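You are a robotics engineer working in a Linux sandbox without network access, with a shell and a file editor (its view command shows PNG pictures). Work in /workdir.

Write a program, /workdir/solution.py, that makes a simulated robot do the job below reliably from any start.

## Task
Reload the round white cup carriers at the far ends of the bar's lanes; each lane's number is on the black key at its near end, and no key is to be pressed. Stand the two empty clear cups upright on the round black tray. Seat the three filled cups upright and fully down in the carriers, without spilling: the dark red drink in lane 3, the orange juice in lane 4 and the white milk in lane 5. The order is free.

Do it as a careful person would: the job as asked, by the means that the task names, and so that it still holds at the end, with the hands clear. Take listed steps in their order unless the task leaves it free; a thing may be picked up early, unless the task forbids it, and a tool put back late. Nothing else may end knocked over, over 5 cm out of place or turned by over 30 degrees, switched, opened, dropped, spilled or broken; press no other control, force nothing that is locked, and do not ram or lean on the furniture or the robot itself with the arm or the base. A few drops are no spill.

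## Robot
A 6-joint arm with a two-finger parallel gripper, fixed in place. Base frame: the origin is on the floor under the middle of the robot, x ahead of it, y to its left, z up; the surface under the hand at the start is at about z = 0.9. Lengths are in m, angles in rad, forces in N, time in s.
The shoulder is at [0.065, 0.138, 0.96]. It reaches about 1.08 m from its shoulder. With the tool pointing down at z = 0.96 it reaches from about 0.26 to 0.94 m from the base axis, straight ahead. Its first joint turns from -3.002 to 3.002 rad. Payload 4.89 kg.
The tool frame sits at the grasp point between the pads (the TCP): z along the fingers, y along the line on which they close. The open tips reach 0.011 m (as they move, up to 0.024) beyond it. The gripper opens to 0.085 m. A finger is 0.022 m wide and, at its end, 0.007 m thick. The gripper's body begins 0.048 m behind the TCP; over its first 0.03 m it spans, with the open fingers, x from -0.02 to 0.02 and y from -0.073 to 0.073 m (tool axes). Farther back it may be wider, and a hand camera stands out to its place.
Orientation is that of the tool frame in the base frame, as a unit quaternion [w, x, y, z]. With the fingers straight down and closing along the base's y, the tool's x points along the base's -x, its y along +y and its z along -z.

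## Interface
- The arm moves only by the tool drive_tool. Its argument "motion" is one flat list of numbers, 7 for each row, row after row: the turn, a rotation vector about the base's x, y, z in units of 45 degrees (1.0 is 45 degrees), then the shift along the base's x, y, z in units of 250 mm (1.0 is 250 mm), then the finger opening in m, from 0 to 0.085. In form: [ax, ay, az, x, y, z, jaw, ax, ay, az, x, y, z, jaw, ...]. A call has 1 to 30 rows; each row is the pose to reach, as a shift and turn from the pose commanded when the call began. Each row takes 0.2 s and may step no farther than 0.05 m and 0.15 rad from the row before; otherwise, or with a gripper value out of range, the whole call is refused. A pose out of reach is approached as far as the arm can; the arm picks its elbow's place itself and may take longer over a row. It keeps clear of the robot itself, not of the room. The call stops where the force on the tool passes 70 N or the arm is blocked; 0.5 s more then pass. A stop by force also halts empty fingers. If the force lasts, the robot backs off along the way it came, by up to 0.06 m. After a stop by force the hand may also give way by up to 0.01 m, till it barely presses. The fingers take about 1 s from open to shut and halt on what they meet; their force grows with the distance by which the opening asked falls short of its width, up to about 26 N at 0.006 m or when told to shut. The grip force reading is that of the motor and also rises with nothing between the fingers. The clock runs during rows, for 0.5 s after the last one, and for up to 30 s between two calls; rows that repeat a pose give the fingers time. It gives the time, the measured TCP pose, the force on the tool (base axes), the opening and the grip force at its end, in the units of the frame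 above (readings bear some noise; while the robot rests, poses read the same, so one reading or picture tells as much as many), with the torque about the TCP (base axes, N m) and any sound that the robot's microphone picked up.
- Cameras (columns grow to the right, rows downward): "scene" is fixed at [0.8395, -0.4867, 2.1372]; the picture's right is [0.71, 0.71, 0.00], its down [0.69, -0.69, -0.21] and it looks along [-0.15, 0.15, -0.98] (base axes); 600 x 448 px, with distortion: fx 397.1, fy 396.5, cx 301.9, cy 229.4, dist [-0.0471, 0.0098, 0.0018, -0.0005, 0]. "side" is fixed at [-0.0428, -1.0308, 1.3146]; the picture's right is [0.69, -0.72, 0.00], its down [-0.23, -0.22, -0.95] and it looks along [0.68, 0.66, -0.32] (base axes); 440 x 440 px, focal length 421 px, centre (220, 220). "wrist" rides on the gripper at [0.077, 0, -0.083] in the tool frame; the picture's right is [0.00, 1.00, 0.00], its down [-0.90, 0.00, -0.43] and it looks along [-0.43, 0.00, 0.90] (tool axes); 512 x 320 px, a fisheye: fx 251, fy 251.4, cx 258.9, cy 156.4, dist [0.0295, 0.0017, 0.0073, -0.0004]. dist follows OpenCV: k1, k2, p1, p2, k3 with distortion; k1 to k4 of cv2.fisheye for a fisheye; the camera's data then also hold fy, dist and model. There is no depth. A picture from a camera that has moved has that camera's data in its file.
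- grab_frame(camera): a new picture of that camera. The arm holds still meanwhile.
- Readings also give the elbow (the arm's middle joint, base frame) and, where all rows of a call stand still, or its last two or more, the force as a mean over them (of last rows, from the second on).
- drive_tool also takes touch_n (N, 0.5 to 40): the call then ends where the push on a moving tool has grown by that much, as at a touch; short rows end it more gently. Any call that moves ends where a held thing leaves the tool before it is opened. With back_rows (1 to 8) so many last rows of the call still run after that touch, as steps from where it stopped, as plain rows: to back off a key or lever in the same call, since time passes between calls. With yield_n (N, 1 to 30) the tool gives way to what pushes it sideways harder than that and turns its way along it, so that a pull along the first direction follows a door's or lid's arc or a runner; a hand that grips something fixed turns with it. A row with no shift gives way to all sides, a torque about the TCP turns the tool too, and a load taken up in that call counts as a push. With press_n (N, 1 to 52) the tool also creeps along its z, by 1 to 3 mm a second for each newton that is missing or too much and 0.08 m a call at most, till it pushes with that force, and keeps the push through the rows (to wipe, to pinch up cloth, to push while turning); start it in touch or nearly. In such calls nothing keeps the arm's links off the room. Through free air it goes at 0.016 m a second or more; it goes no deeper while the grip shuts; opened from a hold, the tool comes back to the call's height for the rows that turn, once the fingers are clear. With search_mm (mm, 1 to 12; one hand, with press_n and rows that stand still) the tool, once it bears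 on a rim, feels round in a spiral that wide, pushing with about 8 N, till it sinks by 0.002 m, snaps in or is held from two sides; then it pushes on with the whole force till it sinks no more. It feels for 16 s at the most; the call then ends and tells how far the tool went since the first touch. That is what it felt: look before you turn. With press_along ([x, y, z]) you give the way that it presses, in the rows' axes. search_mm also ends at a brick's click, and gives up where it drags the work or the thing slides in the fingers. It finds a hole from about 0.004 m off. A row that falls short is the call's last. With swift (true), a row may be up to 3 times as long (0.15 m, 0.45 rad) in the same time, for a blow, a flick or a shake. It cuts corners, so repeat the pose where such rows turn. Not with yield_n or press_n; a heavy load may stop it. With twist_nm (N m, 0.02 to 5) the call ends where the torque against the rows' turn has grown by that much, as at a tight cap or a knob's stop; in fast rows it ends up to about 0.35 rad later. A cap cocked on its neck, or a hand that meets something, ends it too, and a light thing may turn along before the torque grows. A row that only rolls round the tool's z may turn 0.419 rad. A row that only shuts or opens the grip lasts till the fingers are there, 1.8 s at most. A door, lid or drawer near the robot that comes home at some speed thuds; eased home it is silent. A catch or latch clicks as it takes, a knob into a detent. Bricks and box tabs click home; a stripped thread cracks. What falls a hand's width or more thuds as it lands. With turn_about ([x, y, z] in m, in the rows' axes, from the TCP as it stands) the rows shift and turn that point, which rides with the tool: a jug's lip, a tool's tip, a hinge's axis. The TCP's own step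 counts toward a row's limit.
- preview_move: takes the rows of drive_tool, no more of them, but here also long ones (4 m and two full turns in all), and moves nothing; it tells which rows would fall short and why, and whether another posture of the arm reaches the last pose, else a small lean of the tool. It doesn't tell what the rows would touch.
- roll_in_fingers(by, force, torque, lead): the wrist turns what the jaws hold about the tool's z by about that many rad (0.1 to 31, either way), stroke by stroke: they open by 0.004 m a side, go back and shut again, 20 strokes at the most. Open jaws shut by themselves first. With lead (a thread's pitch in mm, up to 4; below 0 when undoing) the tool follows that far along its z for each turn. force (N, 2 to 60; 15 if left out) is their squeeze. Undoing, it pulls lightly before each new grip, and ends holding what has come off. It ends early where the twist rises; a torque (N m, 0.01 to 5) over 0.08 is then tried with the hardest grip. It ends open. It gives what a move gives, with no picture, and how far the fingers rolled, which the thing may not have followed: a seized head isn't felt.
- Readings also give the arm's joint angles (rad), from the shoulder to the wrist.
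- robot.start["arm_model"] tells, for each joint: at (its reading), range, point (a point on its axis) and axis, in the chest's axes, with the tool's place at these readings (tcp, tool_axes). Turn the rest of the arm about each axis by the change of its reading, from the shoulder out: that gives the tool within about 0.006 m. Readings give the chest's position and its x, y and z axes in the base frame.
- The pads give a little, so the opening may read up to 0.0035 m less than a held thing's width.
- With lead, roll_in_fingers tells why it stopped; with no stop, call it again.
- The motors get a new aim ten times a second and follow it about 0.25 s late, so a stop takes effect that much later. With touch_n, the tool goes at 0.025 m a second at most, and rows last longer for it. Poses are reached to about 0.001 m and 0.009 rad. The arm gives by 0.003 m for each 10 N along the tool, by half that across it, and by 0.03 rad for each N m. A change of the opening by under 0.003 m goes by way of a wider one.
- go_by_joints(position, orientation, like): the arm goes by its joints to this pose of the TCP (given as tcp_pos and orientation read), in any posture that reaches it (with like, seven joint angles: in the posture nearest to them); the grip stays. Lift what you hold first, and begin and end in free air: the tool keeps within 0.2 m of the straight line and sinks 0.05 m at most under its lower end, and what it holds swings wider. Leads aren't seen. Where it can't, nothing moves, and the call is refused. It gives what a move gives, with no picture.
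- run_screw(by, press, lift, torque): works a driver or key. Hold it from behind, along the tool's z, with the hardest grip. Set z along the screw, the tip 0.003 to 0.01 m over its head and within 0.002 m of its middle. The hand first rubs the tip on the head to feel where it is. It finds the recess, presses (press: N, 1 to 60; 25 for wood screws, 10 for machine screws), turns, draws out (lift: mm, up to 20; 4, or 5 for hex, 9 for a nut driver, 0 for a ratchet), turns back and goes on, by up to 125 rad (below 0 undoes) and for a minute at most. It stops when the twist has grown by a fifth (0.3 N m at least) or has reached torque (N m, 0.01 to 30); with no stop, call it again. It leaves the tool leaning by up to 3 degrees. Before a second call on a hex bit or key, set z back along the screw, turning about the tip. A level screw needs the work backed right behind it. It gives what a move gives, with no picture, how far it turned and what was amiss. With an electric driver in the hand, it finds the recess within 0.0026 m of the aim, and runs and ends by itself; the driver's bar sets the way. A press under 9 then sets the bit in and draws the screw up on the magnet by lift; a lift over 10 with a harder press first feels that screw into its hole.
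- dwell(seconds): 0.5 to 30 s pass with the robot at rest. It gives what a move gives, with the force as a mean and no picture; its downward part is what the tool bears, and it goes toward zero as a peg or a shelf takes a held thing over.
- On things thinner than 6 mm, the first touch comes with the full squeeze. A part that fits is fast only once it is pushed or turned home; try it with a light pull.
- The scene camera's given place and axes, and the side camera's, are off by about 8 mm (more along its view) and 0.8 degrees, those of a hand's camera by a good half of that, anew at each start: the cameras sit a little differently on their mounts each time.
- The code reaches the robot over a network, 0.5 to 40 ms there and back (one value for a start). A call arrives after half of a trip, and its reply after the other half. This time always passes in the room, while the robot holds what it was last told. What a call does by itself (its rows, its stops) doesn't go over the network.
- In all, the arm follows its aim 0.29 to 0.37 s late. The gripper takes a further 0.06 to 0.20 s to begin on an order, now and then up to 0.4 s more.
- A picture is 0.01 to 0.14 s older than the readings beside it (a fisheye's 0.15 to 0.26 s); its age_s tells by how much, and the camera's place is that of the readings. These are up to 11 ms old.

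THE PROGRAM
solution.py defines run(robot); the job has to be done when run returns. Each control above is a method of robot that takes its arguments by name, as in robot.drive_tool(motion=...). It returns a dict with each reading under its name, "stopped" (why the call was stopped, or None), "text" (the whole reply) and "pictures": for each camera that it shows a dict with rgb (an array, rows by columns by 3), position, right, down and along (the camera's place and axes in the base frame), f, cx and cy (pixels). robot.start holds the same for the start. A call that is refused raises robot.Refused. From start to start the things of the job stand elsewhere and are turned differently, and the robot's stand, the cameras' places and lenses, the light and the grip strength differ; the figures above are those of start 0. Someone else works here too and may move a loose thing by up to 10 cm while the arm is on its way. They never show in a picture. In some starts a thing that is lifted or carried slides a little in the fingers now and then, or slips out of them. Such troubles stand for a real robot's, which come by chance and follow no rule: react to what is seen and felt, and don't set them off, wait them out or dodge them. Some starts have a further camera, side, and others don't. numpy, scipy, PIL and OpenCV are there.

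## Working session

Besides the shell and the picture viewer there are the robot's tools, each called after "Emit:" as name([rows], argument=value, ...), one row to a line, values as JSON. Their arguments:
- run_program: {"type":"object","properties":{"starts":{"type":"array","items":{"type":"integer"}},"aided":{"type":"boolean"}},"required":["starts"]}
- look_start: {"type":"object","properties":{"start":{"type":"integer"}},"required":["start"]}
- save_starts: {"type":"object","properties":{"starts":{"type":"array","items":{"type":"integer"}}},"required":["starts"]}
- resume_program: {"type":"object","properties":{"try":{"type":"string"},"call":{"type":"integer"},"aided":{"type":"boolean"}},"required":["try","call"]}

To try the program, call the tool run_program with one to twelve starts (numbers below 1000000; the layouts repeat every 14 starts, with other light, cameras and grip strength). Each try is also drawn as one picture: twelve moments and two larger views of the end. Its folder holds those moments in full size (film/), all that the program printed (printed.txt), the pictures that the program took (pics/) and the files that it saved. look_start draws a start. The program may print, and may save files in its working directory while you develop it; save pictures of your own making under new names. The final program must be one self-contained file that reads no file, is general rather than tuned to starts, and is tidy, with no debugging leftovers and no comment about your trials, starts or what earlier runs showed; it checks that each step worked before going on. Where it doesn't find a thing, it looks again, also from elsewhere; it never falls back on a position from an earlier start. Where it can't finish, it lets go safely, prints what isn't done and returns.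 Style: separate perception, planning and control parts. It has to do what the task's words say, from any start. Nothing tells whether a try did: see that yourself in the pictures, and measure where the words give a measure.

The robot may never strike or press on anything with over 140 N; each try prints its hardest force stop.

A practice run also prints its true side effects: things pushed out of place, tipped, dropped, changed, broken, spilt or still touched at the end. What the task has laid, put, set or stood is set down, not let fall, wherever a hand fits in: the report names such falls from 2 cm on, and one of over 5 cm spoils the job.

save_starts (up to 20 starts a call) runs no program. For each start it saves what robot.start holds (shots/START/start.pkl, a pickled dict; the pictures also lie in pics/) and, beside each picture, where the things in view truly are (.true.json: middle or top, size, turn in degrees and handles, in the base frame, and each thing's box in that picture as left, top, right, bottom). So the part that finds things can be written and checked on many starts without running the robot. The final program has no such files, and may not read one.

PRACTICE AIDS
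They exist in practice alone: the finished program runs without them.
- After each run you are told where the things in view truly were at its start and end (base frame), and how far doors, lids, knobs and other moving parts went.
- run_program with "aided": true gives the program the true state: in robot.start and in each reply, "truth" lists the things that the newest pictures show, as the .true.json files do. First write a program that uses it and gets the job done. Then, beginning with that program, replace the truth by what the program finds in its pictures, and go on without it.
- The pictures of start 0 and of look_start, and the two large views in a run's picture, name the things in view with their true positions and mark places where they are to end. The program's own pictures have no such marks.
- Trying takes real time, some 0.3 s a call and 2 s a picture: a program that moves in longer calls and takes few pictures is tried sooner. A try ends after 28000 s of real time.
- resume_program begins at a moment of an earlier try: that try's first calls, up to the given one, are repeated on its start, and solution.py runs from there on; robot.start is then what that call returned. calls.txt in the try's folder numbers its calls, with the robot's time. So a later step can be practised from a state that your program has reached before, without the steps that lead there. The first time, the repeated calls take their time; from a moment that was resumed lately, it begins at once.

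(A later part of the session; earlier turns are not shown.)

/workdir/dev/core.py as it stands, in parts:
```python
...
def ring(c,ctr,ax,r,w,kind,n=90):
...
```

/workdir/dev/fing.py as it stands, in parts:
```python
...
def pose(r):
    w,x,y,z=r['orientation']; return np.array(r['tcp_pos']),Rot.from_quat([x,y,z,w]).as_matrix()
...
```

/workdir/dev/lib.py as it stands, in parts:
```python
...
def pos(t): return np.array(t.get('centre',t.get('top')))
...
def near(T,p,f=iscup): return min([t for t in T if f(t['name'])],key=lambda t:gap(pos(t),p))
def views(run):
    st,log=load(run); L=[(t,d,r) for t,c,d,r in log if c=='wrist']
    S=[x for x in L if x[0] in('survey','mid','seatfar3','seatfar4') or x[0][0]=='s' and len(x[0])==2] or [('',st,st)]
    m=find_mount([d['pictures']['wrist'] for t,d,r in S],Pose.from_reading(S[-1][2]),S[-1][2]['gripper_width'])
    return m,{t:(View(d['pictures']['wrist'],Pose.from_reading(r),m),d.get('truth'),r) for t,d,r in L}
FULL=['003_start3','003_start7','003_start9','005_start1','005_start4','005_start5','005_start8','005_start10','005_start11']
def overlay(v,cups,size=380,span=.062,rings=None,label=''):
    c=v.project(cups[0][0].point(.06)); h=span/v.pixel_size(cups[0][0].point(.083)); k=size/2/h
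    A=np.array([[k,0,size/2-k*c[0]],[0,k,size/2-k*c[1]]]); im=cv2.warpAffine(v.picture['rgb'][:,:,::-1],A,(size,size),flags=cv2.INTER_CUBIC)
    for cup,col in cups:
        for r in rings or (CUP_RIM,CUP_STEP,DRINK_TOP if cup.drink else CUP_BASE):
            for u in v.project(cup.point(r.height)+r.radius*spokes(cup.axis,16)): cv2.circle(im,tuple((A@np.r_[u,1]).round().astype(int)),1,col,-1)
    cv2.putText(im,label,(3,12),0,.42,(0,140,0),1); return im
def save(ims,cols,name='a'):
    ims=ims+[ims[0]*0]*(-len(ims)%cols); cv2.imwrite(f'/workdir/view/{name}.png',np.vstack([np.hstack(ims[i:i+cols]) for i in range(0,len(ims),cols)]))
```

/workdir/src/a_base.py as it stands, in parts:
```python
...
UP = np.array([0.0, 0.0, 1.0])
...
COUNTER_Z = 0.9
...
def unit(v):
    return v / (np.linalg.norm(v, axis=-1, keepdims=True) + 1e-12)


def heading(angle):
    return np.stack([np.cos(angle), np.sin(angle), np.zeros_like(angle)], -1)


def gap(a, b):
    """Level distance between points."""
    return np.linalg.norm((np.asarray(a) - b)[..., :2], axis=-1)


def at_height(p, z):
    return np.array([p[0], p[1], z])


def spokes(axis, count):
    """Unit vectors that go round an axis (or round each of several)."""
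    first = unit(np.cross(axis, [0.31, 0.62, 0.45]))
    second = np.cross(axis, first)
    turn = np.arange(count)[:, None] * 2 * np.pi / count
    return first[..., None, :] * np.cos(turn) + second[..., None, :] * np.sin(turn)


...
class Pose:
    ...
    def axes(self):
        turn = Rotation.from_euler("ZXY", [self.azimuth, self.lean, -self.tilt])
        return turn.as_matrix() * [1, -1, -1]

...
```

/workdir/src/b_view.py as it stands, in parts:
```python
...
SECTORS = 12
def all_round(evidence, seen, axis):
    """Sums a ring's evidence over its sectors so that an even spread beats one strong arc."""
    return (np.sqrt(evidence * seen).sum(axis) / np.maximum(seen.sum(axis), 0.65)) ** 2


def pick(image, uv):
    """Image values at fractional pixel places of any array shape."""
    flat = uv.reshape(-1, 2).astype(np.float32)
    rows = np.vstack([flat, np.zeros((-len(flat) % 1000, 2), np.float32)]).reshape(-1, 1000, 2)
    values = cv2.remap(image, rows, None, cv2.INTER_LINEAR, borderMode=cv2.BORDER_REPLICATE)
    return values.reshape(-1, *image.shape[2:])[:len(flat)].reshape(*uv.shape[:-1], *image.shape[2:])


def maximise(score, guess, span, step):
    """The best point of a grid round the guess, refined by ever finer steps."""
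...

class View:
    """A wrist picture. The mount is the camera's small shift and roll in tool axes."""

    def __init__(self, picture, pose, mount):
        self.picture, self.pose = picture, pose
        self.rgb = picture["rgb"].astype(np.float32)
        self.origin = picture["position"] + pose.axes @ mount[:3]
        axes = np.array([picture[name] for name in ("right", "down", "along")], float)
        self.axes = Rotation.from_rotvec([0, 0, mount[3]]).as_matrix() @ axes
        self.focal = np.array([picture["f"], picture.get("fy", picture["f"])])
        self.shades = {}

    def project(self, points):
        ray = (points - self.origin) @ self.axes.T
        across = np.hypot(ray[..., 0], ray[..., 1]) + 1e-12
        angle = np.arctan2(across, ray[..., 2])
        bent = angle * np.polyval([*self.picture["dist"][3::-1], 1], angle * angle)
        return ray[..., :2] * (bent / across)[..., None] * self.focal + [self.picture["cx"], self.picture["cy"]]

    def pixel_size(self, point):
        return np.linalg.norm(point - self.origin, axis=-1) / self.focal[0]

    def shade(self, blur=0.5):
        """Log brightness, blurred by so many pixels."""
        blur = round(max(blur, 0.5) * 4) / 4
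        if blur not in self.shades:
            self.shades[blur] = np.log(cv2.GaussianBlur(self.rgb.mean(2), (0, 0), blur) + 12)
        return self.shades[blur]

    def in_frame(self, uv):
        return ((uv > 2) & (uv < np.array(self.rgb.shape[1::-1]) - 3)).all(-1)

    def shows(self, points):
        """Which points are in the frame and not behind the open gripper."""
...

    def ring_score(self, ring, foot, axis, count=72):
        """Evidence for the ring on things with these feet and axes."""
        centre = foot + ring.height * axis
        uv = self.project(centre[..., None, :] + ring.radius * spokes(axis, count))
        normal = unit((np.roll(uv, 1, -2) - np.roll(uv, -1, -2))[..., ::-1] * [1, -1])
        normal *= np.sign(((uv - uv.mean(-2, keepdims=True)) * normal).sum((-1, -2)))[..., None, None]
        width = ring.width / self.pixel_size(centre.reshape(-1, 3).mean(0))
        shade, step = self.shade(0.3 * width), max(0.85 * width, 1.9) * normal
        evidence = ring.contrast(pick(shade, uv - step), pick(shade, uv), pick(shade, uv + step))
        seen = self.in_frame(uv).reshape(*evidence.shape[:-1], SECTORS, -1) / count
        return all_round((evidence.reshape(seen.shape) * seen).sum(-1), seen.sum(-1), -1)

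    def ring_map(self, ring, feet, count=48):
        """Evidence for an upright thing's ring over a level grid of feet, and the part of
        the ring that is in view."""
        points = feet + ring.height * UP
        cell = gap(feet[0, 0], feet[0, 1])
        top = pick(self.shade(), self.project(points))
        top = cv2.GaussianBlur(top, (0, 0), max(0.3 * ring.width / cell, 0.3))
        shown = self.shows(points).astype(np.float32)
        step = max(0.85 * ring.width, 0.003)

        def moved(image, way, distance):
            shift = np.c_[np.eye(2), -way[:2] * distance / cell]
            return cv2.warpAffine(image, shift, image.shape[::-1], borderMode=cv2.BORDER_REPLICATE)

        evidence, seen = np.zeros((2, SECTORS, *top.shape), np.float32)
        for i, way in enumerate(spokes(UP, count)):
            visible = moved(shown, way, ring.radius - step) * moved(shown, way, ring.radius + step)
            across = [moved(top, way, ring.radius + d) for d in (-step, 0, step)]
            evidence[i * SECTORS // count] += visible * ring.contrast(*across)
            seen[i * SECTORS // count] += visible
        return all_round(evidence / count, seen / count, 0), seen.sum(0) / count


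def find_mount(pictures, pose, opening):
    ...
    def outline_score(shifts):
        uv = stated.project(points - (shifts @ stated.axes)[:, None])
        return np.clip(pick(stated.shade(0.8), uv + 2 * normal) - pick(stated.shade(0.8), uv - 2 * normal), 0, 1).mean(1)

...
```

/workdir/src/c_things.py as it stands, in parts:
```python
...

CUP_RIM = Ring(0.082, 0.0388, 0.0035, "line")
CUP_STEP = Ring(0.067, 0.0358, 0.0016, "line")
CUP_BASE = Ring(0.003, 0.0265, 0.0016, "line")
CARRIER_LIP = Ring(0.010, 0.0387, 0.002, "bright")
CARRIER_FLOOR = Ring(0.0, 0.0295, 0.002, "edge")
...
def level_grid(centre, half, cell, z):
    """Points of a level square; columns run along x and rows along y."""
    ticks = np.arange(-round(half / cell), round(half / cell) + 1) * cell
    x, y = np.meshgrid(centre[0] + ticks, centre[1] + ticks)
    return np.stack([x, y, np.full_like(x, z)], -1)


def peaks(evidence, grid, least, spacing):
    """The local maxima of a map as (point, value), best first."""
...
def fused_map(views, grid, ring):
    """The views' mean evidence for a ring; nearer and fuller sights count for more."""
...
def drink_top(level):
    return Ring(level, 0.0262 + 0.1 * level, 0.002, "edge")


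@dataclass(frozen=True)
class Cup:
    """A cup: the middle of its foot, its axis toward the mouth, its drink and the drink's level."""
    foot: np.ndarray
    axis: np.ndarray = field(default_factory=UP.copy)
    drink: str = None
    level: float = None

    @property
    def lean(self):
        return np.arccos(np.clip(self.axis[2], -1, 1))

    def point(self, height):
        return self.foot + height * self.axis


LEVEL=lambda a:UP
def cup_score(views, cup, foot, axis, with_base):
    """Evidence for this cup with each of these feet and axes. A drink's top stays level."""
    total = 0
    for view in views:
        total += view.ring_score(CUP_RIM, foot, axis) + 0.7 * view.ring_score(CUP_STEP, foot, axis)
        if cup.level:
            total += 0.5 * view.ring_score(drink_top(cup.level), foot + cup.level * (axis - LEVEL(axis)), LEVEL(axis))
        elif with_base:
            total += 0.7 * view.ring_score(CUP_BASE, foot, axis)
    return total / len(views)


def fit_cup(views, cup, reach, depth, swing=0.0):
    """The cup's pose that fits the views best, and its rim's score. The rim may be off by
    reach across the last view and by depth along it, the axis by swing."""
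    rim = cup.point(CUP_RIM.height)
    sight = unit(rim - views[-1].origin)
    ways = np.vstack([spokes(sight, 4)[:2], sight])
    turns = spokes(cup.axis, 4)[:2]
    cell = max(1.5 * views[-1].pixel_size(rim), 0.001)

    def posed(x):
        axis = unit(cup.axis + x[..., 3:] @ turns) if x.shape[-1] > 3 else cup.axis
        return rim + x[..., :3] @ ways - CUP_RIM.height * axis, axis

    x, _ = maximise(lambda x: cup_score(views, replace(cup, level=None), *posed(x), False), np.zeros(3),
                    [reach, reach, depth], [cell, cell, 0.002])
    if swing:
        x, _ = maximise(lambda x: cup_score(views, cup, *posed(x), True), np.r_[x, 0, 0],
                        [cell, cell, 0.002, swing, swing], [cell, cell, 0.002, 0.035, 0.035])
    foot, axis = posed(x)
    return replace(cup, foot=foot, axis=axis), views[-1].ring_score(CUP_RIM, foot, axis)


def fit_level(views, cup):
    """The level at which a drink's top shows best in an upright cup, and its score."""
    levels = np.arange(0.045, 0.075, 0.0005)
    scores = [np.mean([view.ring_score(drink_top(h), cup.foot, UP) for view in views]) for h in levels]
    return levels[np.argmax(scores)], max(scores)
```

```bash
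cd /workdir; python3 - <<'E'
s=open('/workdir/src/b_view.py').read()
a=s.index("@dataclass(frozen=True)\nclass Ring"); b=s.index("class View")
s=s[:a]+'''@dataclass(frozen=True)
class Ring:
    """A circular band on a thing, at a height over the thing's foot. Its kind is "clear"
    (plastic: dark on white, bright on black), "bright", any "edge" or a "dark" disc's edge."""
    height: float
    radius: float
    width: float
    kind: str

    def probes(self, pixel):
        """Outward offsets just outside and just inside the band's two borders."""
        inner, outer = max(self.width / 2 - 1.3 * pixel, 0), max(self.width / 2 + 1.3 * pixel, 1.9 * pixel)
        return (-outer, -inner, inner, outer) if self.kind in ("clear", "bright") else (-outer, outer)

    def contrast(self, shades):
        """From the shades at the probes to evidence between 0 and 1."""
        if self.kind == "dark":
            step, half = shades[1] - shades[0], 0.6
        elif self.kind == "edge":
            step, half = np.abs(shades[1] - shades[0]), 0.15
        else:
            rises = shades[1] - shades[0], shades[2] - shades[3]
            step, half = np.minimum(*rises), 0.03
            if self.kind == "clear":
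                behind = (shades[0] + shades[3]) / 2
                step = np.maximum(step * (behind < -0.3), -np.maximum(*rises) * (behind > -0.65))
        step = np.maximum(step, 0)
        return step / (step + half)


'''+s[b:]
a=s.index("    def shade(self"); b=s.index("    def in_frame")
s=s[:a]+s[b:]
s=s.replace("        self.shades = {}\n","""        shade = np.log(cv2.GaussianBlur(self.rgb.mean(2), (0, 0), 0.7) + 12)
        self.shade = shade - np.float32(np.percentile(shade[::4, ::4], 80))  # log brightness, white at 0
""")
s=s.replace("stated.shade(0.8)","stated.shade")
a=s.index("    def ring_score"); b=s.index("        def moved(")
s=s[:a]+'''    def ring_score(self, ring, foot, axis):
        """Evidence for the ring on things with these feet and axes, judged by short arcs."""
        centre = foot + ring.height * axis
        uv = self.project(centre[..., None, :] + ring.radius * spokes(axis, 8 * SECTORS))
        normal = unit((np.roll(uv, 1, -2) - np.roll(uv, -1, -2))[..., ::-1] * [1, -1])
        normal *= np.sign(((uv - uv.mean(-2, keepdims=True)) * normal).sum((-1, -2)))[..., None, None]
        pixel = self.pixel_size(centre.reshape(-1, 3).mean(0))
        arcs = (*uv.shape[:-2], SECTORS, 2, 4)
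        evidence = ring.contrast([pick(self.shade, uv + offset / pixel * normal).reshape(arcs).mean(-1)
                                  for offset in ring.probes(pixel)])
        seen = self.in_frame(uv).reshape(arcs).all(-1) / (2 * SECTORS)
        return all_round((evidence * seen).sum(-1), seen.sum(-1), -1)

    def ring_map(self, ring, feet, count=48):
        """Evidence for an upright thing's ring over a level grid of feet, and the part of
        the ring that is in view."""
        points = feet + ring.height * UP
        cell = gap(feet[0, 0], feet[0, 1])
        top, shown = pick(self.shade, self.project(points)), self.shows(points).astype(np.float32)
        probes = ring.probes(0.8 * cell)

'''+s[b:]
s=s.replace('''            visible = moved(shown, way, ring.radius - step) * moved(shown, way, ring.radius + step)
            across = [moved(top, way, ring.radius + d) for d in (-step, 0, step)]
            evidence[i * SECTORS // count] += visible * ring.contrast(*across)
''','''            visible = moved(shown, way, ring.radius)
            across = [moved(top, way, ring.radius + offset) for offset in probes]
            evidence[i * SECTORS // count] += visible * ring.contrast(across)
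''')
open('/workdir/src/b_view.py','w').write(s)
s=open('/workdir/src/c_things.py').read()
s=s.replace('0.0035, "line"','0.0035, "clear"').replace('0.0016, "line"','0.0012, "clear"').replace('0.1 * level, 0.002, "edge"','0.1 * level, 0.0, "edge"')
s=s.replace('''    x, _ = maximise(lambda x: cup_score(views, replace(cup, level=None), *posed(x), False), np.zeros(3),
                    [reach, reach, depth], [cell, cell, 0.002])''','''    x, _ = maximise(lambda x: cup_score(views, cup, *posed(x), False), np.zeros(3),
                    [reach, reach, depth], [cell, cell, 0.002])''').replace("cell = max(1.5 * views[-1].pixel_size(rim), 0.001)","cell = max(1.3 * views[-1].pixel_size(rim), 0.0008)")
open('/workdir/src/c_things.py','w').write(s)
E
cd dev; cat > t9.py <<'E'
import lib
from lib import *
import time,collections
out=collections.defaultdict(list)
for run in FULL:
    m,V=views(run)
    for n in('e5','e4','f3','f4','f5'):
        if 'in_'+n not in V or 'down_'+n not in V: continue
        v,T,r=V['in_'+n]; t=near(T,v.pose.p); c,s=fit_cup([v],Cup(pos(t)-.041*UP),.005,.004)
        if n[0]=='f': c=replace(c,drink='x',level=fit_level([v],c)[0])
        loc=(c.foot-v.pose.p)@v.pose.axes; la=c.axis@v.pose.axes
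        for k in('lift_','over_','down_','after_'):
            w,T,r=V[k+n]; t=near(T,w.pose.p); h=heading(w.pose.azimuth); row=[]
            for hyp in(0,1):
                lib.LEVEL=(lambda a:UP) if hyp==0 else (lambda a:a)
                g=replace(c,foot=w.pose.p+w.pose.axes@loc,axis=w.pose.axes@la) if k!='after_' else replace(c,foot=pos(t)-.041*UP,axis=UP)
                d,s=fit_cup([w],g,.009,.01 if k!='after_' else .004,.2); e=d.point(.041)-pos(t)
                row.append([np.degrees(np.arcsin(d.axis@h)),np.degrees(np.arcsin(d.axis@np.cross(UP,h))),e@h*1e3,e@np.cross(UP,h)*1e3,e[2]*1e3,s])
                if n[0]=='e': break
            if t['tilt']>1: print(run,k+n,'true',t['tilt'],*[np.round(x,1) for x in row])
            else:
                for i,x in enumerate(row): out[k+n[0]+n[1]*(n[0]=='f'),i].append(x)
for k,a in sorted(out.items()):
    if k[1]==0: a=np.array(a); print(k,len(a),'mean',a.mean(0).round(1),'sd',a.std(0)[:5].round(1),'max',np.abs(a).max(0)[:5].round(1),a[:,5].min().round(2))
E
time python3 t9.py
```

```text
003_start3 over_e5 true 2 [-0.7 14.2  1.2 -3.8 -0.6  0.6]
003_start3 down_e5 true 2 [-0.  -0.   0.5 -3.   4.9  0.3]
003_start3 over_e4 true 4 [ 0.7  1.2  2.   0.2 -2.8  0.5]
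003_start3 over_f3 true 6 [-1.8 -1.5  3.4  0.9 -3.7  0.5] [-1.8 -1.5  3.4  0.9 -3.7  0.5]
003_start3 down_f3 true 6 [ 2.8 -1.   2.  -0.7 -3.2  0.5] [ 2.7 -1.4  2.2 -0.6 -3.2  0.5]
003_start3 lift_f4 true 2 [-1.6 -1.1  1.1  6.   2.7  0.2] [-1.  -0.2  0.9  5.4  2.2  0.2]
003_start3 over_f4 true 6 [ 3.9 -2.7  2.8  2.1 -5.9  0.4] [ 3.8 -2.6  2.9  2.  -5.9  0.4]
003_start3 down_f4 true 5 [-0.9 -1.1  3.1 -0.  -7.9  0.4] [-0.1 -1.7  2.8  0.4 -7.6  0.4]
003_start9 over_e4 true 2 [ 0.8  0.6 -1.1  0.6 -3.2  0.4]
003_start9 over_f3 true 3 [-3.3  0.7  2.5 -0.4 -1.8  0.6] [-3.5  0.4  2.5 -0.3 -1.8  0.6]
003_start9 down_f3 true 3 [ 1.5 -0.2  1.7 -0.6 -1.3  0.6] [ 1.8 -0.1  1.7 -0.6 -1.3  0.6]
003_start9 over_f4 true 2 [-2.1 -4.7  1.   2.1 -4.8  0.4] [-3.5 -4.5  1.1  2.  -5.2  0.5]
005_start4 over_e4 true 2 [ 2.6 -1.4  0.5  0.4 -2.6  0.7]
005_start4 over_f4 true 3 [ 5.2 -0.7 -0.  -0.2 -3.6  0.4] [ 5.4 -0.9 -0.2 -0.1 -3.6  0.4]
005_start4 down_f4 true 3 [ 0.8 -0.1  1.2  0.4 -3.4  0.4] [ 1.1 -0.2  1.1  0.4 -3.5  0.4]
005_start4 over_f5 true 8 [-1.1 -0.5  3.  -0.2 -3.   0.4] [-1.1 -0.5  3.  -0.2 -3.   0.4]
005_start4 down_f5 true 9 [ 5.5 -6.7  1.6  2.2 -2.2  0.5] [ 1.8 -5.   3.5  1.3 -2.4  0.5]
005_start8 over_e4 true 2 [ 1.6 -0.8  1.2 -1.4 -2.8  0.6]
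005_start8 over_f3 true 9 [ 0.   1.2  4.6 -0.6 -4.5  0.5] [ 0.   1.2  4.6 -0.6 -4.5  0.5]
005_start8 down_f3 true 10 [ 1.5  0.4  4.9 -1.  -4.6  0.6] [ 2.4  0.7  4.3 -1.1 -4.3  0.6]
005_start8 after_f3 true 12 [-0.2  0.8  2.2 -0.8 -1.4  0.3] [-2.7  1.9  5.4 -1.8 -4.5  0.3]
005_start8 over_f4 true 3 [ 5.6  0.5  1.3 -0.9 -5.7  0.4] [ 5.4  0.7  1.3 -1.  -5.7  0.4]
005_start8 over_f5 true 7 [-4.2 -0.   3.1 -0.3 -5.6  0.3] [-4.1  0.2  3.1 -0.3 -5.6  0.3]
005_start8 down_f5 true 6 [ 5.3 -2.8  1.2  1.3 -4.4  0.4] [ 4.7 -3.4  1.6  1.5 -4.4  0.5]
005_start8 after_f5 true 6 [ 5.4  1.8 -0.1 -0.6  1.5  0.5] [ 5.3  2.1  0.1 -0.8  1.3  0.5]
005_start11 over_e5 true 2 [ 1.   2.2 -0.9 -1.2 -2.1  0.6]
005_start11 over_e4 true 2 [ 2.7  0.  -0.6 -0.8 -1.7  0.7]
005_start11 over_f4 true 4 [-1.4  0.2  1.1  0.4 -2.6  0.4] [-0.7 -0.2  0.7  0.7 -2.6  0.4]
005_start11 down_f4 true 4 [ 0.9 -5.9  1.5  4.  -2.   0.4] [ 0.3  0.9 -0.6  0.6 -4.7  0.4]
('after_e', 0) 17 mean [-0.4 -0.2 -0.7 -0.   1.2  0.9] sd [0.3 0.3 1.  1.1 1.5] max [1.2 1.1 2.6 1.6 2.8] 0.83
('after_f3', 0) 8 mean [ 0.   0.4 -0.3 -0.2  0.8  0.5] sd [1.  0.8 1.1 0.8 1.2] max [1.6 1.6 2.  1.3 3.1] 0.39
('after_f4', 0) 9 mean [ 1.  -0.1 -1.3  0.6  1.6  0.3] sd [3.8 3.  2.6 1.9 3.1] max [11.7  7.5  8.   4.   5.7] 0.1
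('after_f5', 0) 8 mean [ 1.3  0.7 -0.6  0.3  0.6  0.5] sd [2.4 1.1 1.7 1.1 2. ] max [4.6 2.6 3.1 1.8 3.4] 0.36
('down_e', 0) 16 mean [ 0.2 -0.2 -0.1 -0.5 -2.2  0.6] sd [0.5 0.5 0.7 1.1 1.5] max [1.6 1.3 1.7 2.3 5.4] 0.4
('down_f3', 0) 6 mean [ 0.1  1.5  0.5 -1.1 -2.1  0.4] sd [2.2 2.8 1.9 1.5 0.9] max [4.1 7.4 3.6 4.1 3.8] 0.29
('down_f4', 0) 6 mean [ 0.  -0.9  0.2  1.2 -1.7  0.4] sd [0.8 1.7 0.8 1.4 2.2] max [1.7 3.9 1.2 3.5 5.6] 0.22
('down_f5', 0) 7 mean [ 0.6  0.2  0.1  1.1 -1.6  0.5] sd [1.2 1.3 0.5 0.8 1.3] max [2.3 2.1 0.9 2.2 3.1] 0.35
('lift_e', 0) 17 mean [-1.2 -1.   0.5  0.9 -3.6  0.4] sd [4.1 2.2 1.3 1.2 3. ] max [15.   7.4  4.1  3.7  9.7] 0.27
('lift_f3', 0) 9 mean [-0.  -2.1  1.7  0.7 -3.1  0.6] sd [1.4 2.7 0.7 1.5 0.7] max [3.4 9.1 3.1 4.2 4.6] 0.53
('lift_f4', 0) 8 mean [ 2.   1.1 -0.2  0.  -2.3  0.5] sd [1.5 2.6 0.9 2.1 3.2] max [3.9 6.3 1.7 4.3 6.5] 0.17
('lift_f5', 0) 9 mean [ 2.3  0.1  0.5  0.1 -4.3  0.5] sd [2.  1.4 1.1 1.1 1.8] max [5.8 2.6 3.  2.1 7.7] 0.31
('over_e', 0) 10 mean [ 0.  -0.3  0.1 -0.3 -2.4  0.5] sd [0.4 0.6 0.8 0.9 1.1] max [0.7 1.8 1.3 1.8 4.5] 0.4
('over_f3', 0) 6 mean [-0.2  1.1  0.9 -0.7 -1.6  0.5] sd [2.7 2.5 1.3 1.1 1.4] max [4.7 4.1 2.9 1.6 3.8] 0.31
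('over_f4', 0) 4 mean [-0.   0.1  0.3  0.2 -2.3  0.4] sd [0.5 0.4 0.6 0.3 1. ] max [0.9 0.6 0.9 0.8 3.8] 0.33
('over_f5', 0) 7 mean [ 0.6 -1.1  0.4  1.3 -1.6  0.4] sd [1.6 4.3 1.2 2.5 2.1] max [ 3.4 10.   2.5  6.8  6.1] 0.35
real	4m9.400s
user	4m10.298s
sys	0m6.752s
```

```bash
cd /workdir/dev; sed -i 's/(CUP_RIM,CUP_STEP,DRINK_TOP if cup.drink else CUP_BASE)/(CUP_RIM,CUP_STEP,drink_top(cup.level) if cup.level else CUP_BASE)/' lib.py; cat > t6.py <<'E'
from lib import *
ims=[]
for run,n,lv in (('005_start8','f3',.07),('005_start4','f5',.06)):
    m,V=views(run)
    for k in('in_','lift_','over_'):
        v,T,r=V[k+n]; t=near(T,v.pose.p); f=pos(t)-.041*UP
        c,s=fit_cup([v],Cup(f,level=lv),.009,.008,.2); ims.append(overlay(v,[(c,(0,0,255))],size=510,span=.05,label=f'{run} {k+n} tilt {t["tilt"]} {(c.point(.041)-pos(t))*1e3} {np.degrees(c.lean):.1f}'))
save(ims,3)
E
python3 t6.py
```

```text
(no output)
```

View /workdir/view/a.png

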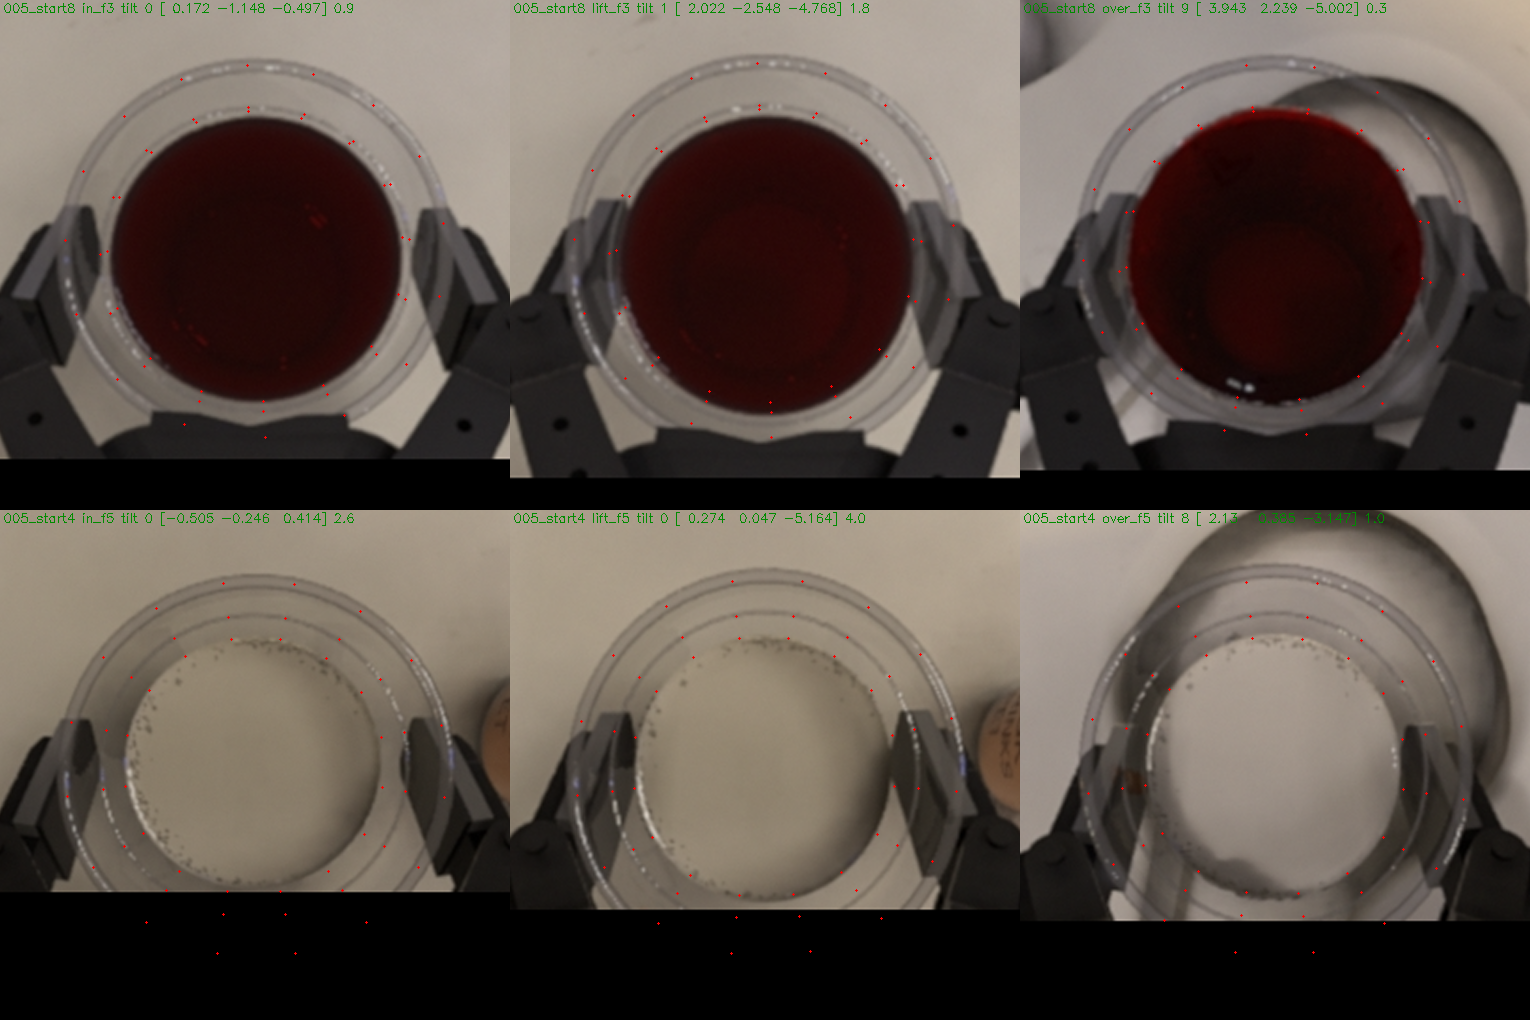

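```bash
cd /workdir; python3 - <<'E'
s=open('/workdir/src/b_view.py').read()
s=s.replace('''    def ring_score(self, ring, foot, axis):
        """Evidence for the ring on things with these feet and axes, judged by short arcs."""
        centre = foot + ring.height * axis
        uv = self.project(centre[..., None, :] + ring.radius * spokes(axis, 8 * SECTORS))
''','''    def ring_score(self, ring, foot, axis, oval=0.0):
        """Evidence for the ring on things with these feet and axes, judged by short arcs.
        The fingers may have pressed the ring oval by that part of its radius."""
        centre, ways, closing = foot + ring.height * axis, spokes(axis, 8 * SECTORS), self.pose.axes[:, 1]
        ways = ways + oval * (ways - 2 * (ways @ closing)[..., None] * closing)
        uv = self.project(centre[..., None, :] + ring.radius * ways)
''')
open('/workdir/src/b_view.py','w').write(s)
E
cd dev; cat > t10.py <<'E'
from lib import *
for run in FULL[2:8]:
    m,V=views(run)
    for tag in('in_f5','lift_f5','lift_f3','lift_e5','over_e4'):
        v,T,r=V[tag]; t=near(T,v.pose.p)
        if t['tilt']: continue
        f=pos(t)-.041*UP; o=[]
        for ring in (CUP_RIM,CUP_STEP):
            x,_=maximise(lambda X:v.ring_score(CUP_RIM,f+X,UP,.015*(tag[0]!='i')),np.zeros(3),[.002,.002,.004],[.001,.001,.002])
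            R=[(*maximise(lambda X:v.ring_score(ring,f+X,UP,e),x,[.001,.001,.004],[.0005,.0005,.001]),e) for e in np.arange(-.01,.051,.005)]
            b=max(R,key=lambda a:a[1]); o+=[f'oval {b[2]:.3f} dz {b[0][2]*1e3:+.1f} s {b[1]:.2f}']
        print(run[4:],tag,r['grip_force'],r['gripper_width'],*o)
E
time python3 t10.py
```

```text
start9 in_f5 0.1 0.0848 oval 0.015 dz +3.1 s 0.65 oval 0.000 dz +0.4 s 0.66
start9 lift_f5 14.9 0.0683 oval 0.050 dz -0.8 s 0.71 oval 0.035 dz -4.0 s 0.74
start9 lift_e5 12.9 0.0672 oval 0.035 dz -3.8 s 0.50 oval 0.025 dz -7.6 s 0.40
start1 in_f5 0.1 0.0847 oval -0.005 dz +0.6 s 0.59 oval 0.000 dz +0.0 s 0.58
start1 lift_f5 9.5 0.0706 oval 0.020 dz -1.5 s 0.70 oval 0.025 dz -3.0 s 0.72
start1 lift_f3 10.2 0.0707 oval 0.025 dz +0.2 s 0.79 oval 0.010 dz -2.9 s 0.73
start1 lift_e5 9.0 0.0704 oval 0.025 dz -1.1 s 0.57 oval 0.030 dz -2.5 s 0.61
start1 over_e4 8.9 0.0707 oval 0.020 dz -0.6 s 0.79 oval 0.025 dz -2.3 s 0.89
start4 in_f5 0.1 0.0852 oval 0.015 dz +2.8 s 0.66 oval 0.000 dz +0.0 s 0.58
start4 lift_f5 12.1 0.0695 oval 0.025 dz -1.5 s 0.74 oval 0.025 dz -3.5 s 0.70
start4 lift_f3 13.1 0.07 oval 0.035 dz +0.0 s 0.70 oval 0.020 dz -2.9 s 0.51
start4 lift_e5 9.6 0.0699 oval 0.035 dz +0.4 s 0.62 oval 0.030 dz -1.2 s 0.50
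start5 in_f5 0.1 0.0854 oval 0.005 dz +1.5 s 0.65 oval 0.005 dz +0.5 s 0.65
start5 lift_f5 9.1 0.0697 oval 0.025 dz -0.1 s 0.62 oval 0.025 dz -1.5 s 0.69
start5 over_e4 9.8 0.0704 oval 0.020 dz -0.9 s 0.83 oval 0.025 dz -2.1 s 0.90
start8 in_f5 0.1 0.0852 oval 0.010 dz +1.0 s 0.59 oval 0.000 dz -1.9 s 0.48
start8 lift_f5 8.7 0.0703 oval 0.050 dz -0.9 s 0.65 oval 0.025 dz -4.2 s 0.66
start8 lift_e5 8.7 0.0705 oval 0.035 dz +1.0 s 0.42 oval 0.015 dz -3.3 s 0.32
start10 in_f5 0.0 0.0852 oval 0.005 dz +1.4 s 0.55 oval 0.000 dz -0.4 s 0.50
start10 lift_f3 10.7 0.0699 oval -0.010 dz -3.4 s 0.62 oval 0.020 dz -3.1 s 0.49
start10 over_e4 10.1 0.0699 oval 0.025 dz -0.6 s 0.72 oval 0.025 dz -2.5 s 0.88
real	0m18.141s
user	0m16.198s
sys	0m0.671s
```

```bash
cd /workdir; python3 - <<'E'
s=open('/workdir/src/b_view.py').read()
s=s.replace('''    def ring_score(self, ring, foot, axis, oval=0.0):
        """Evidence for the ring on things with these feet and axes, judged by short arcs.
        The fingers may have pressed the ring oval by that part of its radius."""''','''    def ring_score(self, ring, foot, axis, dent=0.0):
        """Evidence for the ring on things with these feet and axes, judged by short arcs.
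        The fingers may have dented the ring by that part of its width."""''')
s=s.replace("ways = ways + oval * (ways - 2 * (ways @ closing)[..., None] * closing)","ways = ways - dent * (ways @ closing)[..., None] * closing")
open('/workdir/src/b_view.py','w').write(s)
s=open('/workdir/src/c_things.py').read()
a=s.index("LEVEL=lambda"); b=s.index("def fit_level")
s=s[:a]+'''def fit_cup(views, cup, reach, depth, pitch=0.0, roll=0.0, squeeze=0.0):
    """The cup's pose that fits the views best, and its rim's score. The cup may be off by
    reach across the last view and by depth along it, and turned by pitch about the closing
    line and by roll across it. Squeeze is the grip force on it."""
    last, pivot = views[-1], cup.point(CUP_STEP.height)
    sight, closing = unit(pivot - last.origin), last.pose.axes[:, 1]
    ways = np.array([unit(np.cross(closing, sight)), closing, sight])
    turns = np.array([unit(np.cross(cup.axis, closing)), closing])
    cell, dent = max(1.3 * last.pixel_size(pivot), 0.0008), DENT_PER_NEWTON * squeeze

    def posed(x):
        axis = unit(cup.axis + x[..., 3:] @ turns) if x.shape[-1] > 3 else cup.axis
        return pivot + x[..., :3] @ ways - CUP_STEP.height * axis, axis

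    def score(x):
        foot, axis = posed(x)
        total = 0
        for view in views:
            total += view.ring_score(CUP_RIM, foot, axis, dent) + view.ring_score(CUP_STEP, foot, axis, dent)
            if cup.level:
                total += WD * view.ring_score(drink_top(cup.level), foot + cup.level * (axis - UP), UP, dent)
            elif x.shape[-1] > 3:
                total += view.ring_score(CUP_BASE, foot, axis)
        return total

    x, _ = maximise(score, np.zeros(3), [reach, reach, depth], [cell, cell, 0.002])
    if pitch:
        x, _ = maximise(score, np.r_[x, 0, 0], [2 * cell, cell, 0.003, pitch, roll], [cell, cell, 0.0015, 0.04, 0.04])
    foot, axis = posed(x)
    return replace(cup, foot=foot, axis=axis), last.ring_score(CUP_RIM, foot, axis, dent)
WD=.5

'''+s[b:]
s=s.replace('CARRIER_LIP =','DENT_PER_NEWTON = 0.0047\nCARRIER_LIP =',1)
open('/workdir/src/c_things.py','w').write(s)
E
cd dev; cat > t9.py <<'E'
import lib
from lib import *
import time,collections
from multiprocessing import Pool
cv2.setNumThreads(1)
def one(run):
    out=[]; m,V=views(run)
    for n in('e5','e4','f3','f4','f5'):
        if 'in_'+n not in V or 'down_'+n not in V: continue
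        v,T,r=V['in_'+n]; t=near(T,v.pose.p); c,s=fit_cup([v],Cup(pos(t)-.041*UP),.005,.004)
        if n[0]=='f': c=replace(c,drink='x',level=fit_level([v],c)[0])
        loc=(c.foot-v.pose.p)@v.pose.axes; la=c.axis@v.pose.axes
        for k in('lift_','over_','down_','after_'):
            w,T,r=V[k+n]; t=near(T,w.pose.p); h=heading(w.pose.azimuth)
            if k!='after_': d,s=fit_cup([w],replace(c,foot=w.pose.p+w.pose.axes@loc,axis=w.pose.axes@la),.008,.008,.2,0.04,r['grip_force'])
            else: d,s=fit_cup([w],replace(c,foot=pos(t)-.041*UP,axis=UP),.007,.004,.2,.12)
            e=d.point(.041)-pos(t); out.append((run,k+n,t['tilt'],(pos(t)-w.pose.p)@h*1e3-3,[np.degrees(np.arcsin(d.axis@h)),np.degrees(np.arcsin(d.axis@np.cross(UP,h))),e@h*1e3,e@np.cross(UP,h)*1e3,e[2]*1e3,s]))
    return out
out=collections.defaultdict(list)
for run,tag,tilt,o,x in sum(Pool(2).map(one,FULL),[]):
    if tilt>2: print(run[4:],tag,'true',tilt,'off',round(o),np.round(x,1))
    elif tilt<2: out[tag[:-1]].append(x)
for k,a in sorted(out.items()): a=np.array(a); print(k,len(a),'mean',a.mean(0).round(1),'sd',a.std(0)[:5].round(1),'max',np.abs(a).max(0)[:5].round(1),a[:,5].min().round(2))
E
time python3 t9.py
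```

```text
start3 over_e4 true 4 off 9 [ 3.6  0.2  0.7  1.1 -1.3  0.5]
start3 over_f3 true 6 off 3 [12.4  1.9 -4.5 -0.8  5.6  0.6]
start3 down_f3 true 6 off 3 [ 9.2  3.2 -3.  -2.1  4.6  0.5]
start3 over_f4 true 6 off 3 [ 2.1 -0.9  1.2  1.6 -1.   0.5]
start3 down_f4 true 5 off 4 [ 0.9 -0.6  1.1  0.2 -2.1  0.4]
start9 over_f3 true 3 off 2 [-1.6  0.1 -0.1  1.2  2.4  0.6]
start9 down_f3 true 3 off 2 [ 1.5 -0.8 -0.5  0.8  3.   0.5]
start4 over_f4 true 3 off 2 [ 4.3  3.4 -0.5 -1.4  0.4  0.5]
start4 down_f4 true 3 off 2 [ 5.   2.5 -0.1 -0.4  0.3  0.4]
start4 over_f5 true 8 off 3 [ 5.8 -2.1  0.4  0.5  0.5  0.5]
start4 down_f5 true 9 off 3 [10.2 -1.5 -0.1  0.2 -0.6  0.6]
start8 over_f3 true 9 off -4 [ 4.6  0.9  2.1 -0.3 -1.   0.4]
start8 down_f3 true 10 off -4 [ 9.4 -1.6  0.1 -0.2  0.   0.6]
start8 after_f3 true 12 off 75 [10.5  0.3  1.8 -2.  -1.6  0.5]
start8 over_f4 true 3 off 2 [ 1.  -0.2  1.  -0.9 -1.9  0.5]
start8 over_f5 true 7 off 2 [ 2.1 -2.1  1.3  0.1 -2.3  0.5]
start8 down_f5 true 6 off 2 [ 3.2  1.1  0.4 -0.5 -2.1  0.5]
start8 after_f5 true 6 off 68 [ 4.3  2.6  1.5 -1.4 -1.1  0.4]
start11 over_f4 true 4 off -1 [ 1.7  2.1  0.3 -0.4  0.8  0.4]
start11 down_f4 true 4 off -2 [ 0.5 -0.2  0.6  0.9 -0.4  0.4]
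after_e 17 mean [-0.4 -0.  -0.7  0.   1.2  0.9] sd [0.3 0.3 1.1 1.2 1.5] max [0.9 0.9 2.5 1.7 2.8] 0.82
after_f 25 mean [-0.9  0.6  0.1  0.2  0.6  0.4] sd [3.6 2.1 2.  1.3 2.4] max [14.8  6.5  6.8  3.9  5.9] 0.17
down_e 16 mean [-0.1  0.1 -0.2 -0.2 -0.4  0.7] sd [0.5 1.1 0.7 0.8 0.9] max [1.  2.2 1.3 1.5 1.6] 0.48
down_f 19 mean [ 0.3 -0.4 -0.4  0.2  0.3  0.5] sd [1.4 0.9 0.7 0.4 1.4] max [4.1 2.7 2.3 0.9 3.1] 0.31
lift_e 17 mean [-0.2  0.1 -0.1  0.2  0.2  0.5] sd [1.4 1.1 0.8 0.7 0.7] max [2.6 2.1 1.9 1.8 1.3] 0.34
lift_f 26 mean [ 1.1  0.4 -0.7 -0.2  0.8  0.6] sd [2.5 1.1 1.1 0.8 1.5] max [11.   2.6  4.1  1.4  5.2] 0.46
over_e 10 mean [-0.4 -0.5 -0.2  0.2  0.1  0.6] sd [0.4 1.3 0.8 0.9 0.8] max [1.2 2.5 1.3 1.6 1.2] 0.51
over_f 17 mean [ 0.2  0.1 -0.2  0.2  0.4  0.5] sd [1.6 1.4 1.  0.5 0.8] max [5.4 4.5 3.  1.4 2.2] 0.29
real	1m27.599s
user	2m21.361s
sys	0m11.548s
```

```bash
cd /workdir; cat > src/d_bar.py <<'E'


def find_keys(views, grid):
    """The keys that stand in one row along the bar, in their order from right to left."""
    spots = [at_height(p, KEY_Z) for p, _ in peaks(fused_map(views, grid, KEY_CAP), grid, 0.12, 0.08)]
    best = []
    for a, b in itertools.combinations(spots, 2):
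        normal = np.cross(unit(b - a), UP)
        row = [p for p in spots if abs((p - a) @ normal) < 0.015]
        if len(row) > len(best):
            best = row
    return sorted(best, key=lambda p: p[1])


def digit_scores(view, key, forward):
    """How well each digit from 1 to 9 matches the one on this key; forward is its up."""
    def cap_score(shift):
        return view.ring_score(KEY_CAP, at_height(key, COUNTER_Z) + shift @ np.eye(3)[:2], UP)

    shift, _ = maximise(cap_score, np.zeros(2), [0.01, 0.01], [0.001, 0.001])
    cell = 0.00025
    ticks = np.arange(-44, 45)[:, None] * cell
    cap = key + [*shift, 0] - ticks[:, None] * forward + ticks * np.cross(forward, UP)
    patch = pick(view.rgb.mean(2), view.project(cap))
    view.dbg=patch
    scores = {}
    for digit, strokes in DIGIT_STROKES.items():
        mark = np.zeros((48, 40), np.float32)
        cv2.polylines(mark, [np.int32(np.reshape(strokes, (-1, 2)) * DS + DO)], False, 1.0, DT)
        mark = cv2.GaussianBlur(mark, (0, 0), 0.7 * view.pixel_size(key) / cell)
        scores[digit] = cv2.matchTemplate(patch, mark, cv2.TM_CCOEFF_NORMED).max()
    return scores
DS=np.array([4.5,4.]);DO=np.array([11,8]);DT=5
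KEY_CAP = Ring(0.005, 0.0115, 0.008, "dark")
DIGIT_STROKES = {  # on a grid 4 wide and 8 high, from the top left
    1: [0.5, 1, 2.3, 0, 2.3, 8],
    2: [0, 1, 1.5, 0, 3, 0.2, 3.8, 1.8, 3.3, 3.6, 0, 8, 4, 8],
    3: [0, 0.5, 2, 0, 3.6, 1, 3.5, 2.8, 1.4, 3.8, 3.4, 4.4, 4, 6, 3.2, 7.6, 1.8, 8, 0, 7.4],
    4: [3.1, 8, 3.1, 0, -0.2, 5.8, 4.4, 5.8],
    5: [3.6, 0, 0.5, 0, 0.3, 3.4, 2.2, 3.1, 3.7, 4.2, 3.9, 6.2, 3, 7.7, 1.6, 8, 0, 7.4],
    6: [3.6, 0.3, 2, 0, 0.5, 1.5, 0, 5, 0.7, 7.5, 2.2, 8, 3.8, 6.8, 3.8, 4.4, 2.2, 3.2, 0.2, 4.4],
    7: [0, 0, 4, 0, 1.4, 8],
    8: [2, 3.8, 0.4, 2.6, 0.4, 0.9, 2, 0, 3.6, 0.9, 3.6, 2.6, 2, 3.8, 0, 5.2, 0.2, 7.2, 2, 8, 3.8, 7.2, 4, 5.2, 2, 3.8],
    9: [0.4, 7.7, 2, 8, 3.5, 6.5, 4, 3, 3.3, 0.5, 1.8, 0, 0.2, 1.2, 0.2, 3.6, 1.8, 4.8, 3.8, 3.6],
}
E
cat > dev/t11.py <<'E'
import lib
from lib import *
for s in range(7):
    m,V=views(f'010_start{s}'); vs=[v for v,T,r in V.values()]
    g=level_grid([.55,0],.8,.002,.9); M=fused_map(vs,g,KEY_CAP)
    print(s,' '.join(f'({p[0]:.3f},{p[1]:.3f}):{v:.2f}' for p,v in peaks(M,g,.05,.08)[:7]))
ims=[]
for run in FULL:
    m,V=views(run); k4=[pos(t) for t in V['key4'][1] if t['name']=='fourth lane key'][0]; o=[]
    for far in('key','keyfar'):
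        for n,dy in((3,.284),(4,0),(5,-.29)):
            v=V[f'{far}{n}'][0]; sc=digit_scores(v,at_height(k4+[0.002,dy-.003,0],KEY_Z),np.array([1.,0,0])); b=max((d for d in sc if d!=n),key=sc.get)
            o.append(f'{n}:{sc[n]:.2f}/{b}:{sc[b]:.2f}'); ims.append(cv2.resize(cv2.normalize(v.dbg,None,0,255,cv2.NORM_MINMAX).astype(np.uint8),(120,120)))
    print(run,*o)
save(ims,12)
E
cd dev; python3 t11.py
```

```text
0 (0.342,0.056):0.10 (0.350,-0.236):0.10 (0.298,0.242):0.09 (0.342,0.334):0.08 (0.558,-0.640):0.07 (0.704,-0.390):0.07 (0.634,0.496):0.06
1 (0.342,-0.048):0.10 (0.348,-0.338):0.09 (0.300,0.248):0.09 (0.298,-0.240):0.08 (0.348,0.512):0.07 (0.350,0.778):0.07 (0.154,0.096):0.07
2 (0.350,-0.234):0.11 (0.342,0.056):0.10 (0.348,0.340):0.10 (0.296,0.248):0.10 (0.098,0.174):0.08 (0.238,-0.230):0.07 (0.354,0.600):0.07
3 (0.348,0.156):0.10 (0.348,-0.134):0.09 (0.300,0.248):0.09 (0.302,-0.240):0.08 (0.622,-0.564):0.07 (0.350,0.438):0.07 (0.628,-0.644):0.07
4 (0.348,-0.134):0.10 (0.298,0.256):0.09 (0.348,0.444):0.08 (0.342,0.154):0.08 (0.302,-0.242):0.08 (0.676,-0.366):0.07 (0.208,-0.324):0.06
5 (0.348,0.158):0.11 (0.350,-0.138):0.10 (0.300,0.246):0.09 (0.302,-0.240):0.09 (0.350,0.440):0.08 (0.596,-0.558):0.07 (0.640,0.518):0.07
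6 (0.342,0.154):0.10 (0.350,-0.134):0.10 (0.296,0.240):0.09 (0.300,-0.238):0.08 (0.540,-0.566):0.08 (0.346,0.438):0.08 (0.622,0.522):0.07
003_start3 3:0.90/8:0.78 4:0.84/8:0.73 5:0.88/6:0.80 3:0.91/2:0.82 4:0.89/8:0.84 5:0.89/6:0.84
003_start7 3:0.91/8:0.81 4:0.85/8:0.74 5:0.89/6:0.81 3:0.93/2:0.83 4:0.90/8:0.81 5:0.90/6:0.83
003_start9 3:0.91/8:0.79 4:0.82/1:0.72 5:0.82/6:0.74 3:0.92/2:0.79 4:0.87/8:0.79 5:0.86/6:0.79
005_start1 3:0.91/8:0.79 4:0.86/1:0.76 5:0.86/6:0.77 3:0.93/8:0.80 4:0.86/8:0.82 5:0.90/6:0.82
005_start4 3:0.91/8:0.80 4:0.84/8:0.73 5:0.29/2:0.42 3:0.92/2:0.83 4:0.87/8:0.84 5:0.88/6:0.83
005_start5 3:0.91/8:0.78 4:0.82/1:0.73 5:0.86/6:0.77 3:0.94/2:0.82 4:0.88/8:0.79 5:0.90/6:0.82
005_start8 3:0.92/8:0.81 4:0.87/8:0.77 5:0.88/6:0.84 3:0.92/2:0.83 4:0.89/8:0.85 5:0.89/6:0.85
005_start10 3:0.91/8:0.79 4:0.83/8:0.72 5:0.88/6:0.79 3:0.91/2:0.81 4:0.87/8:0.83 5:0.89/6:0.84
005_start11 3:0.91/8:0.78 4:0.83/1:0.72 5:0.86/6:0.77 3:0.91/2:0.81 4:0.87/8:0.80 5:0.90/6:0.82
```

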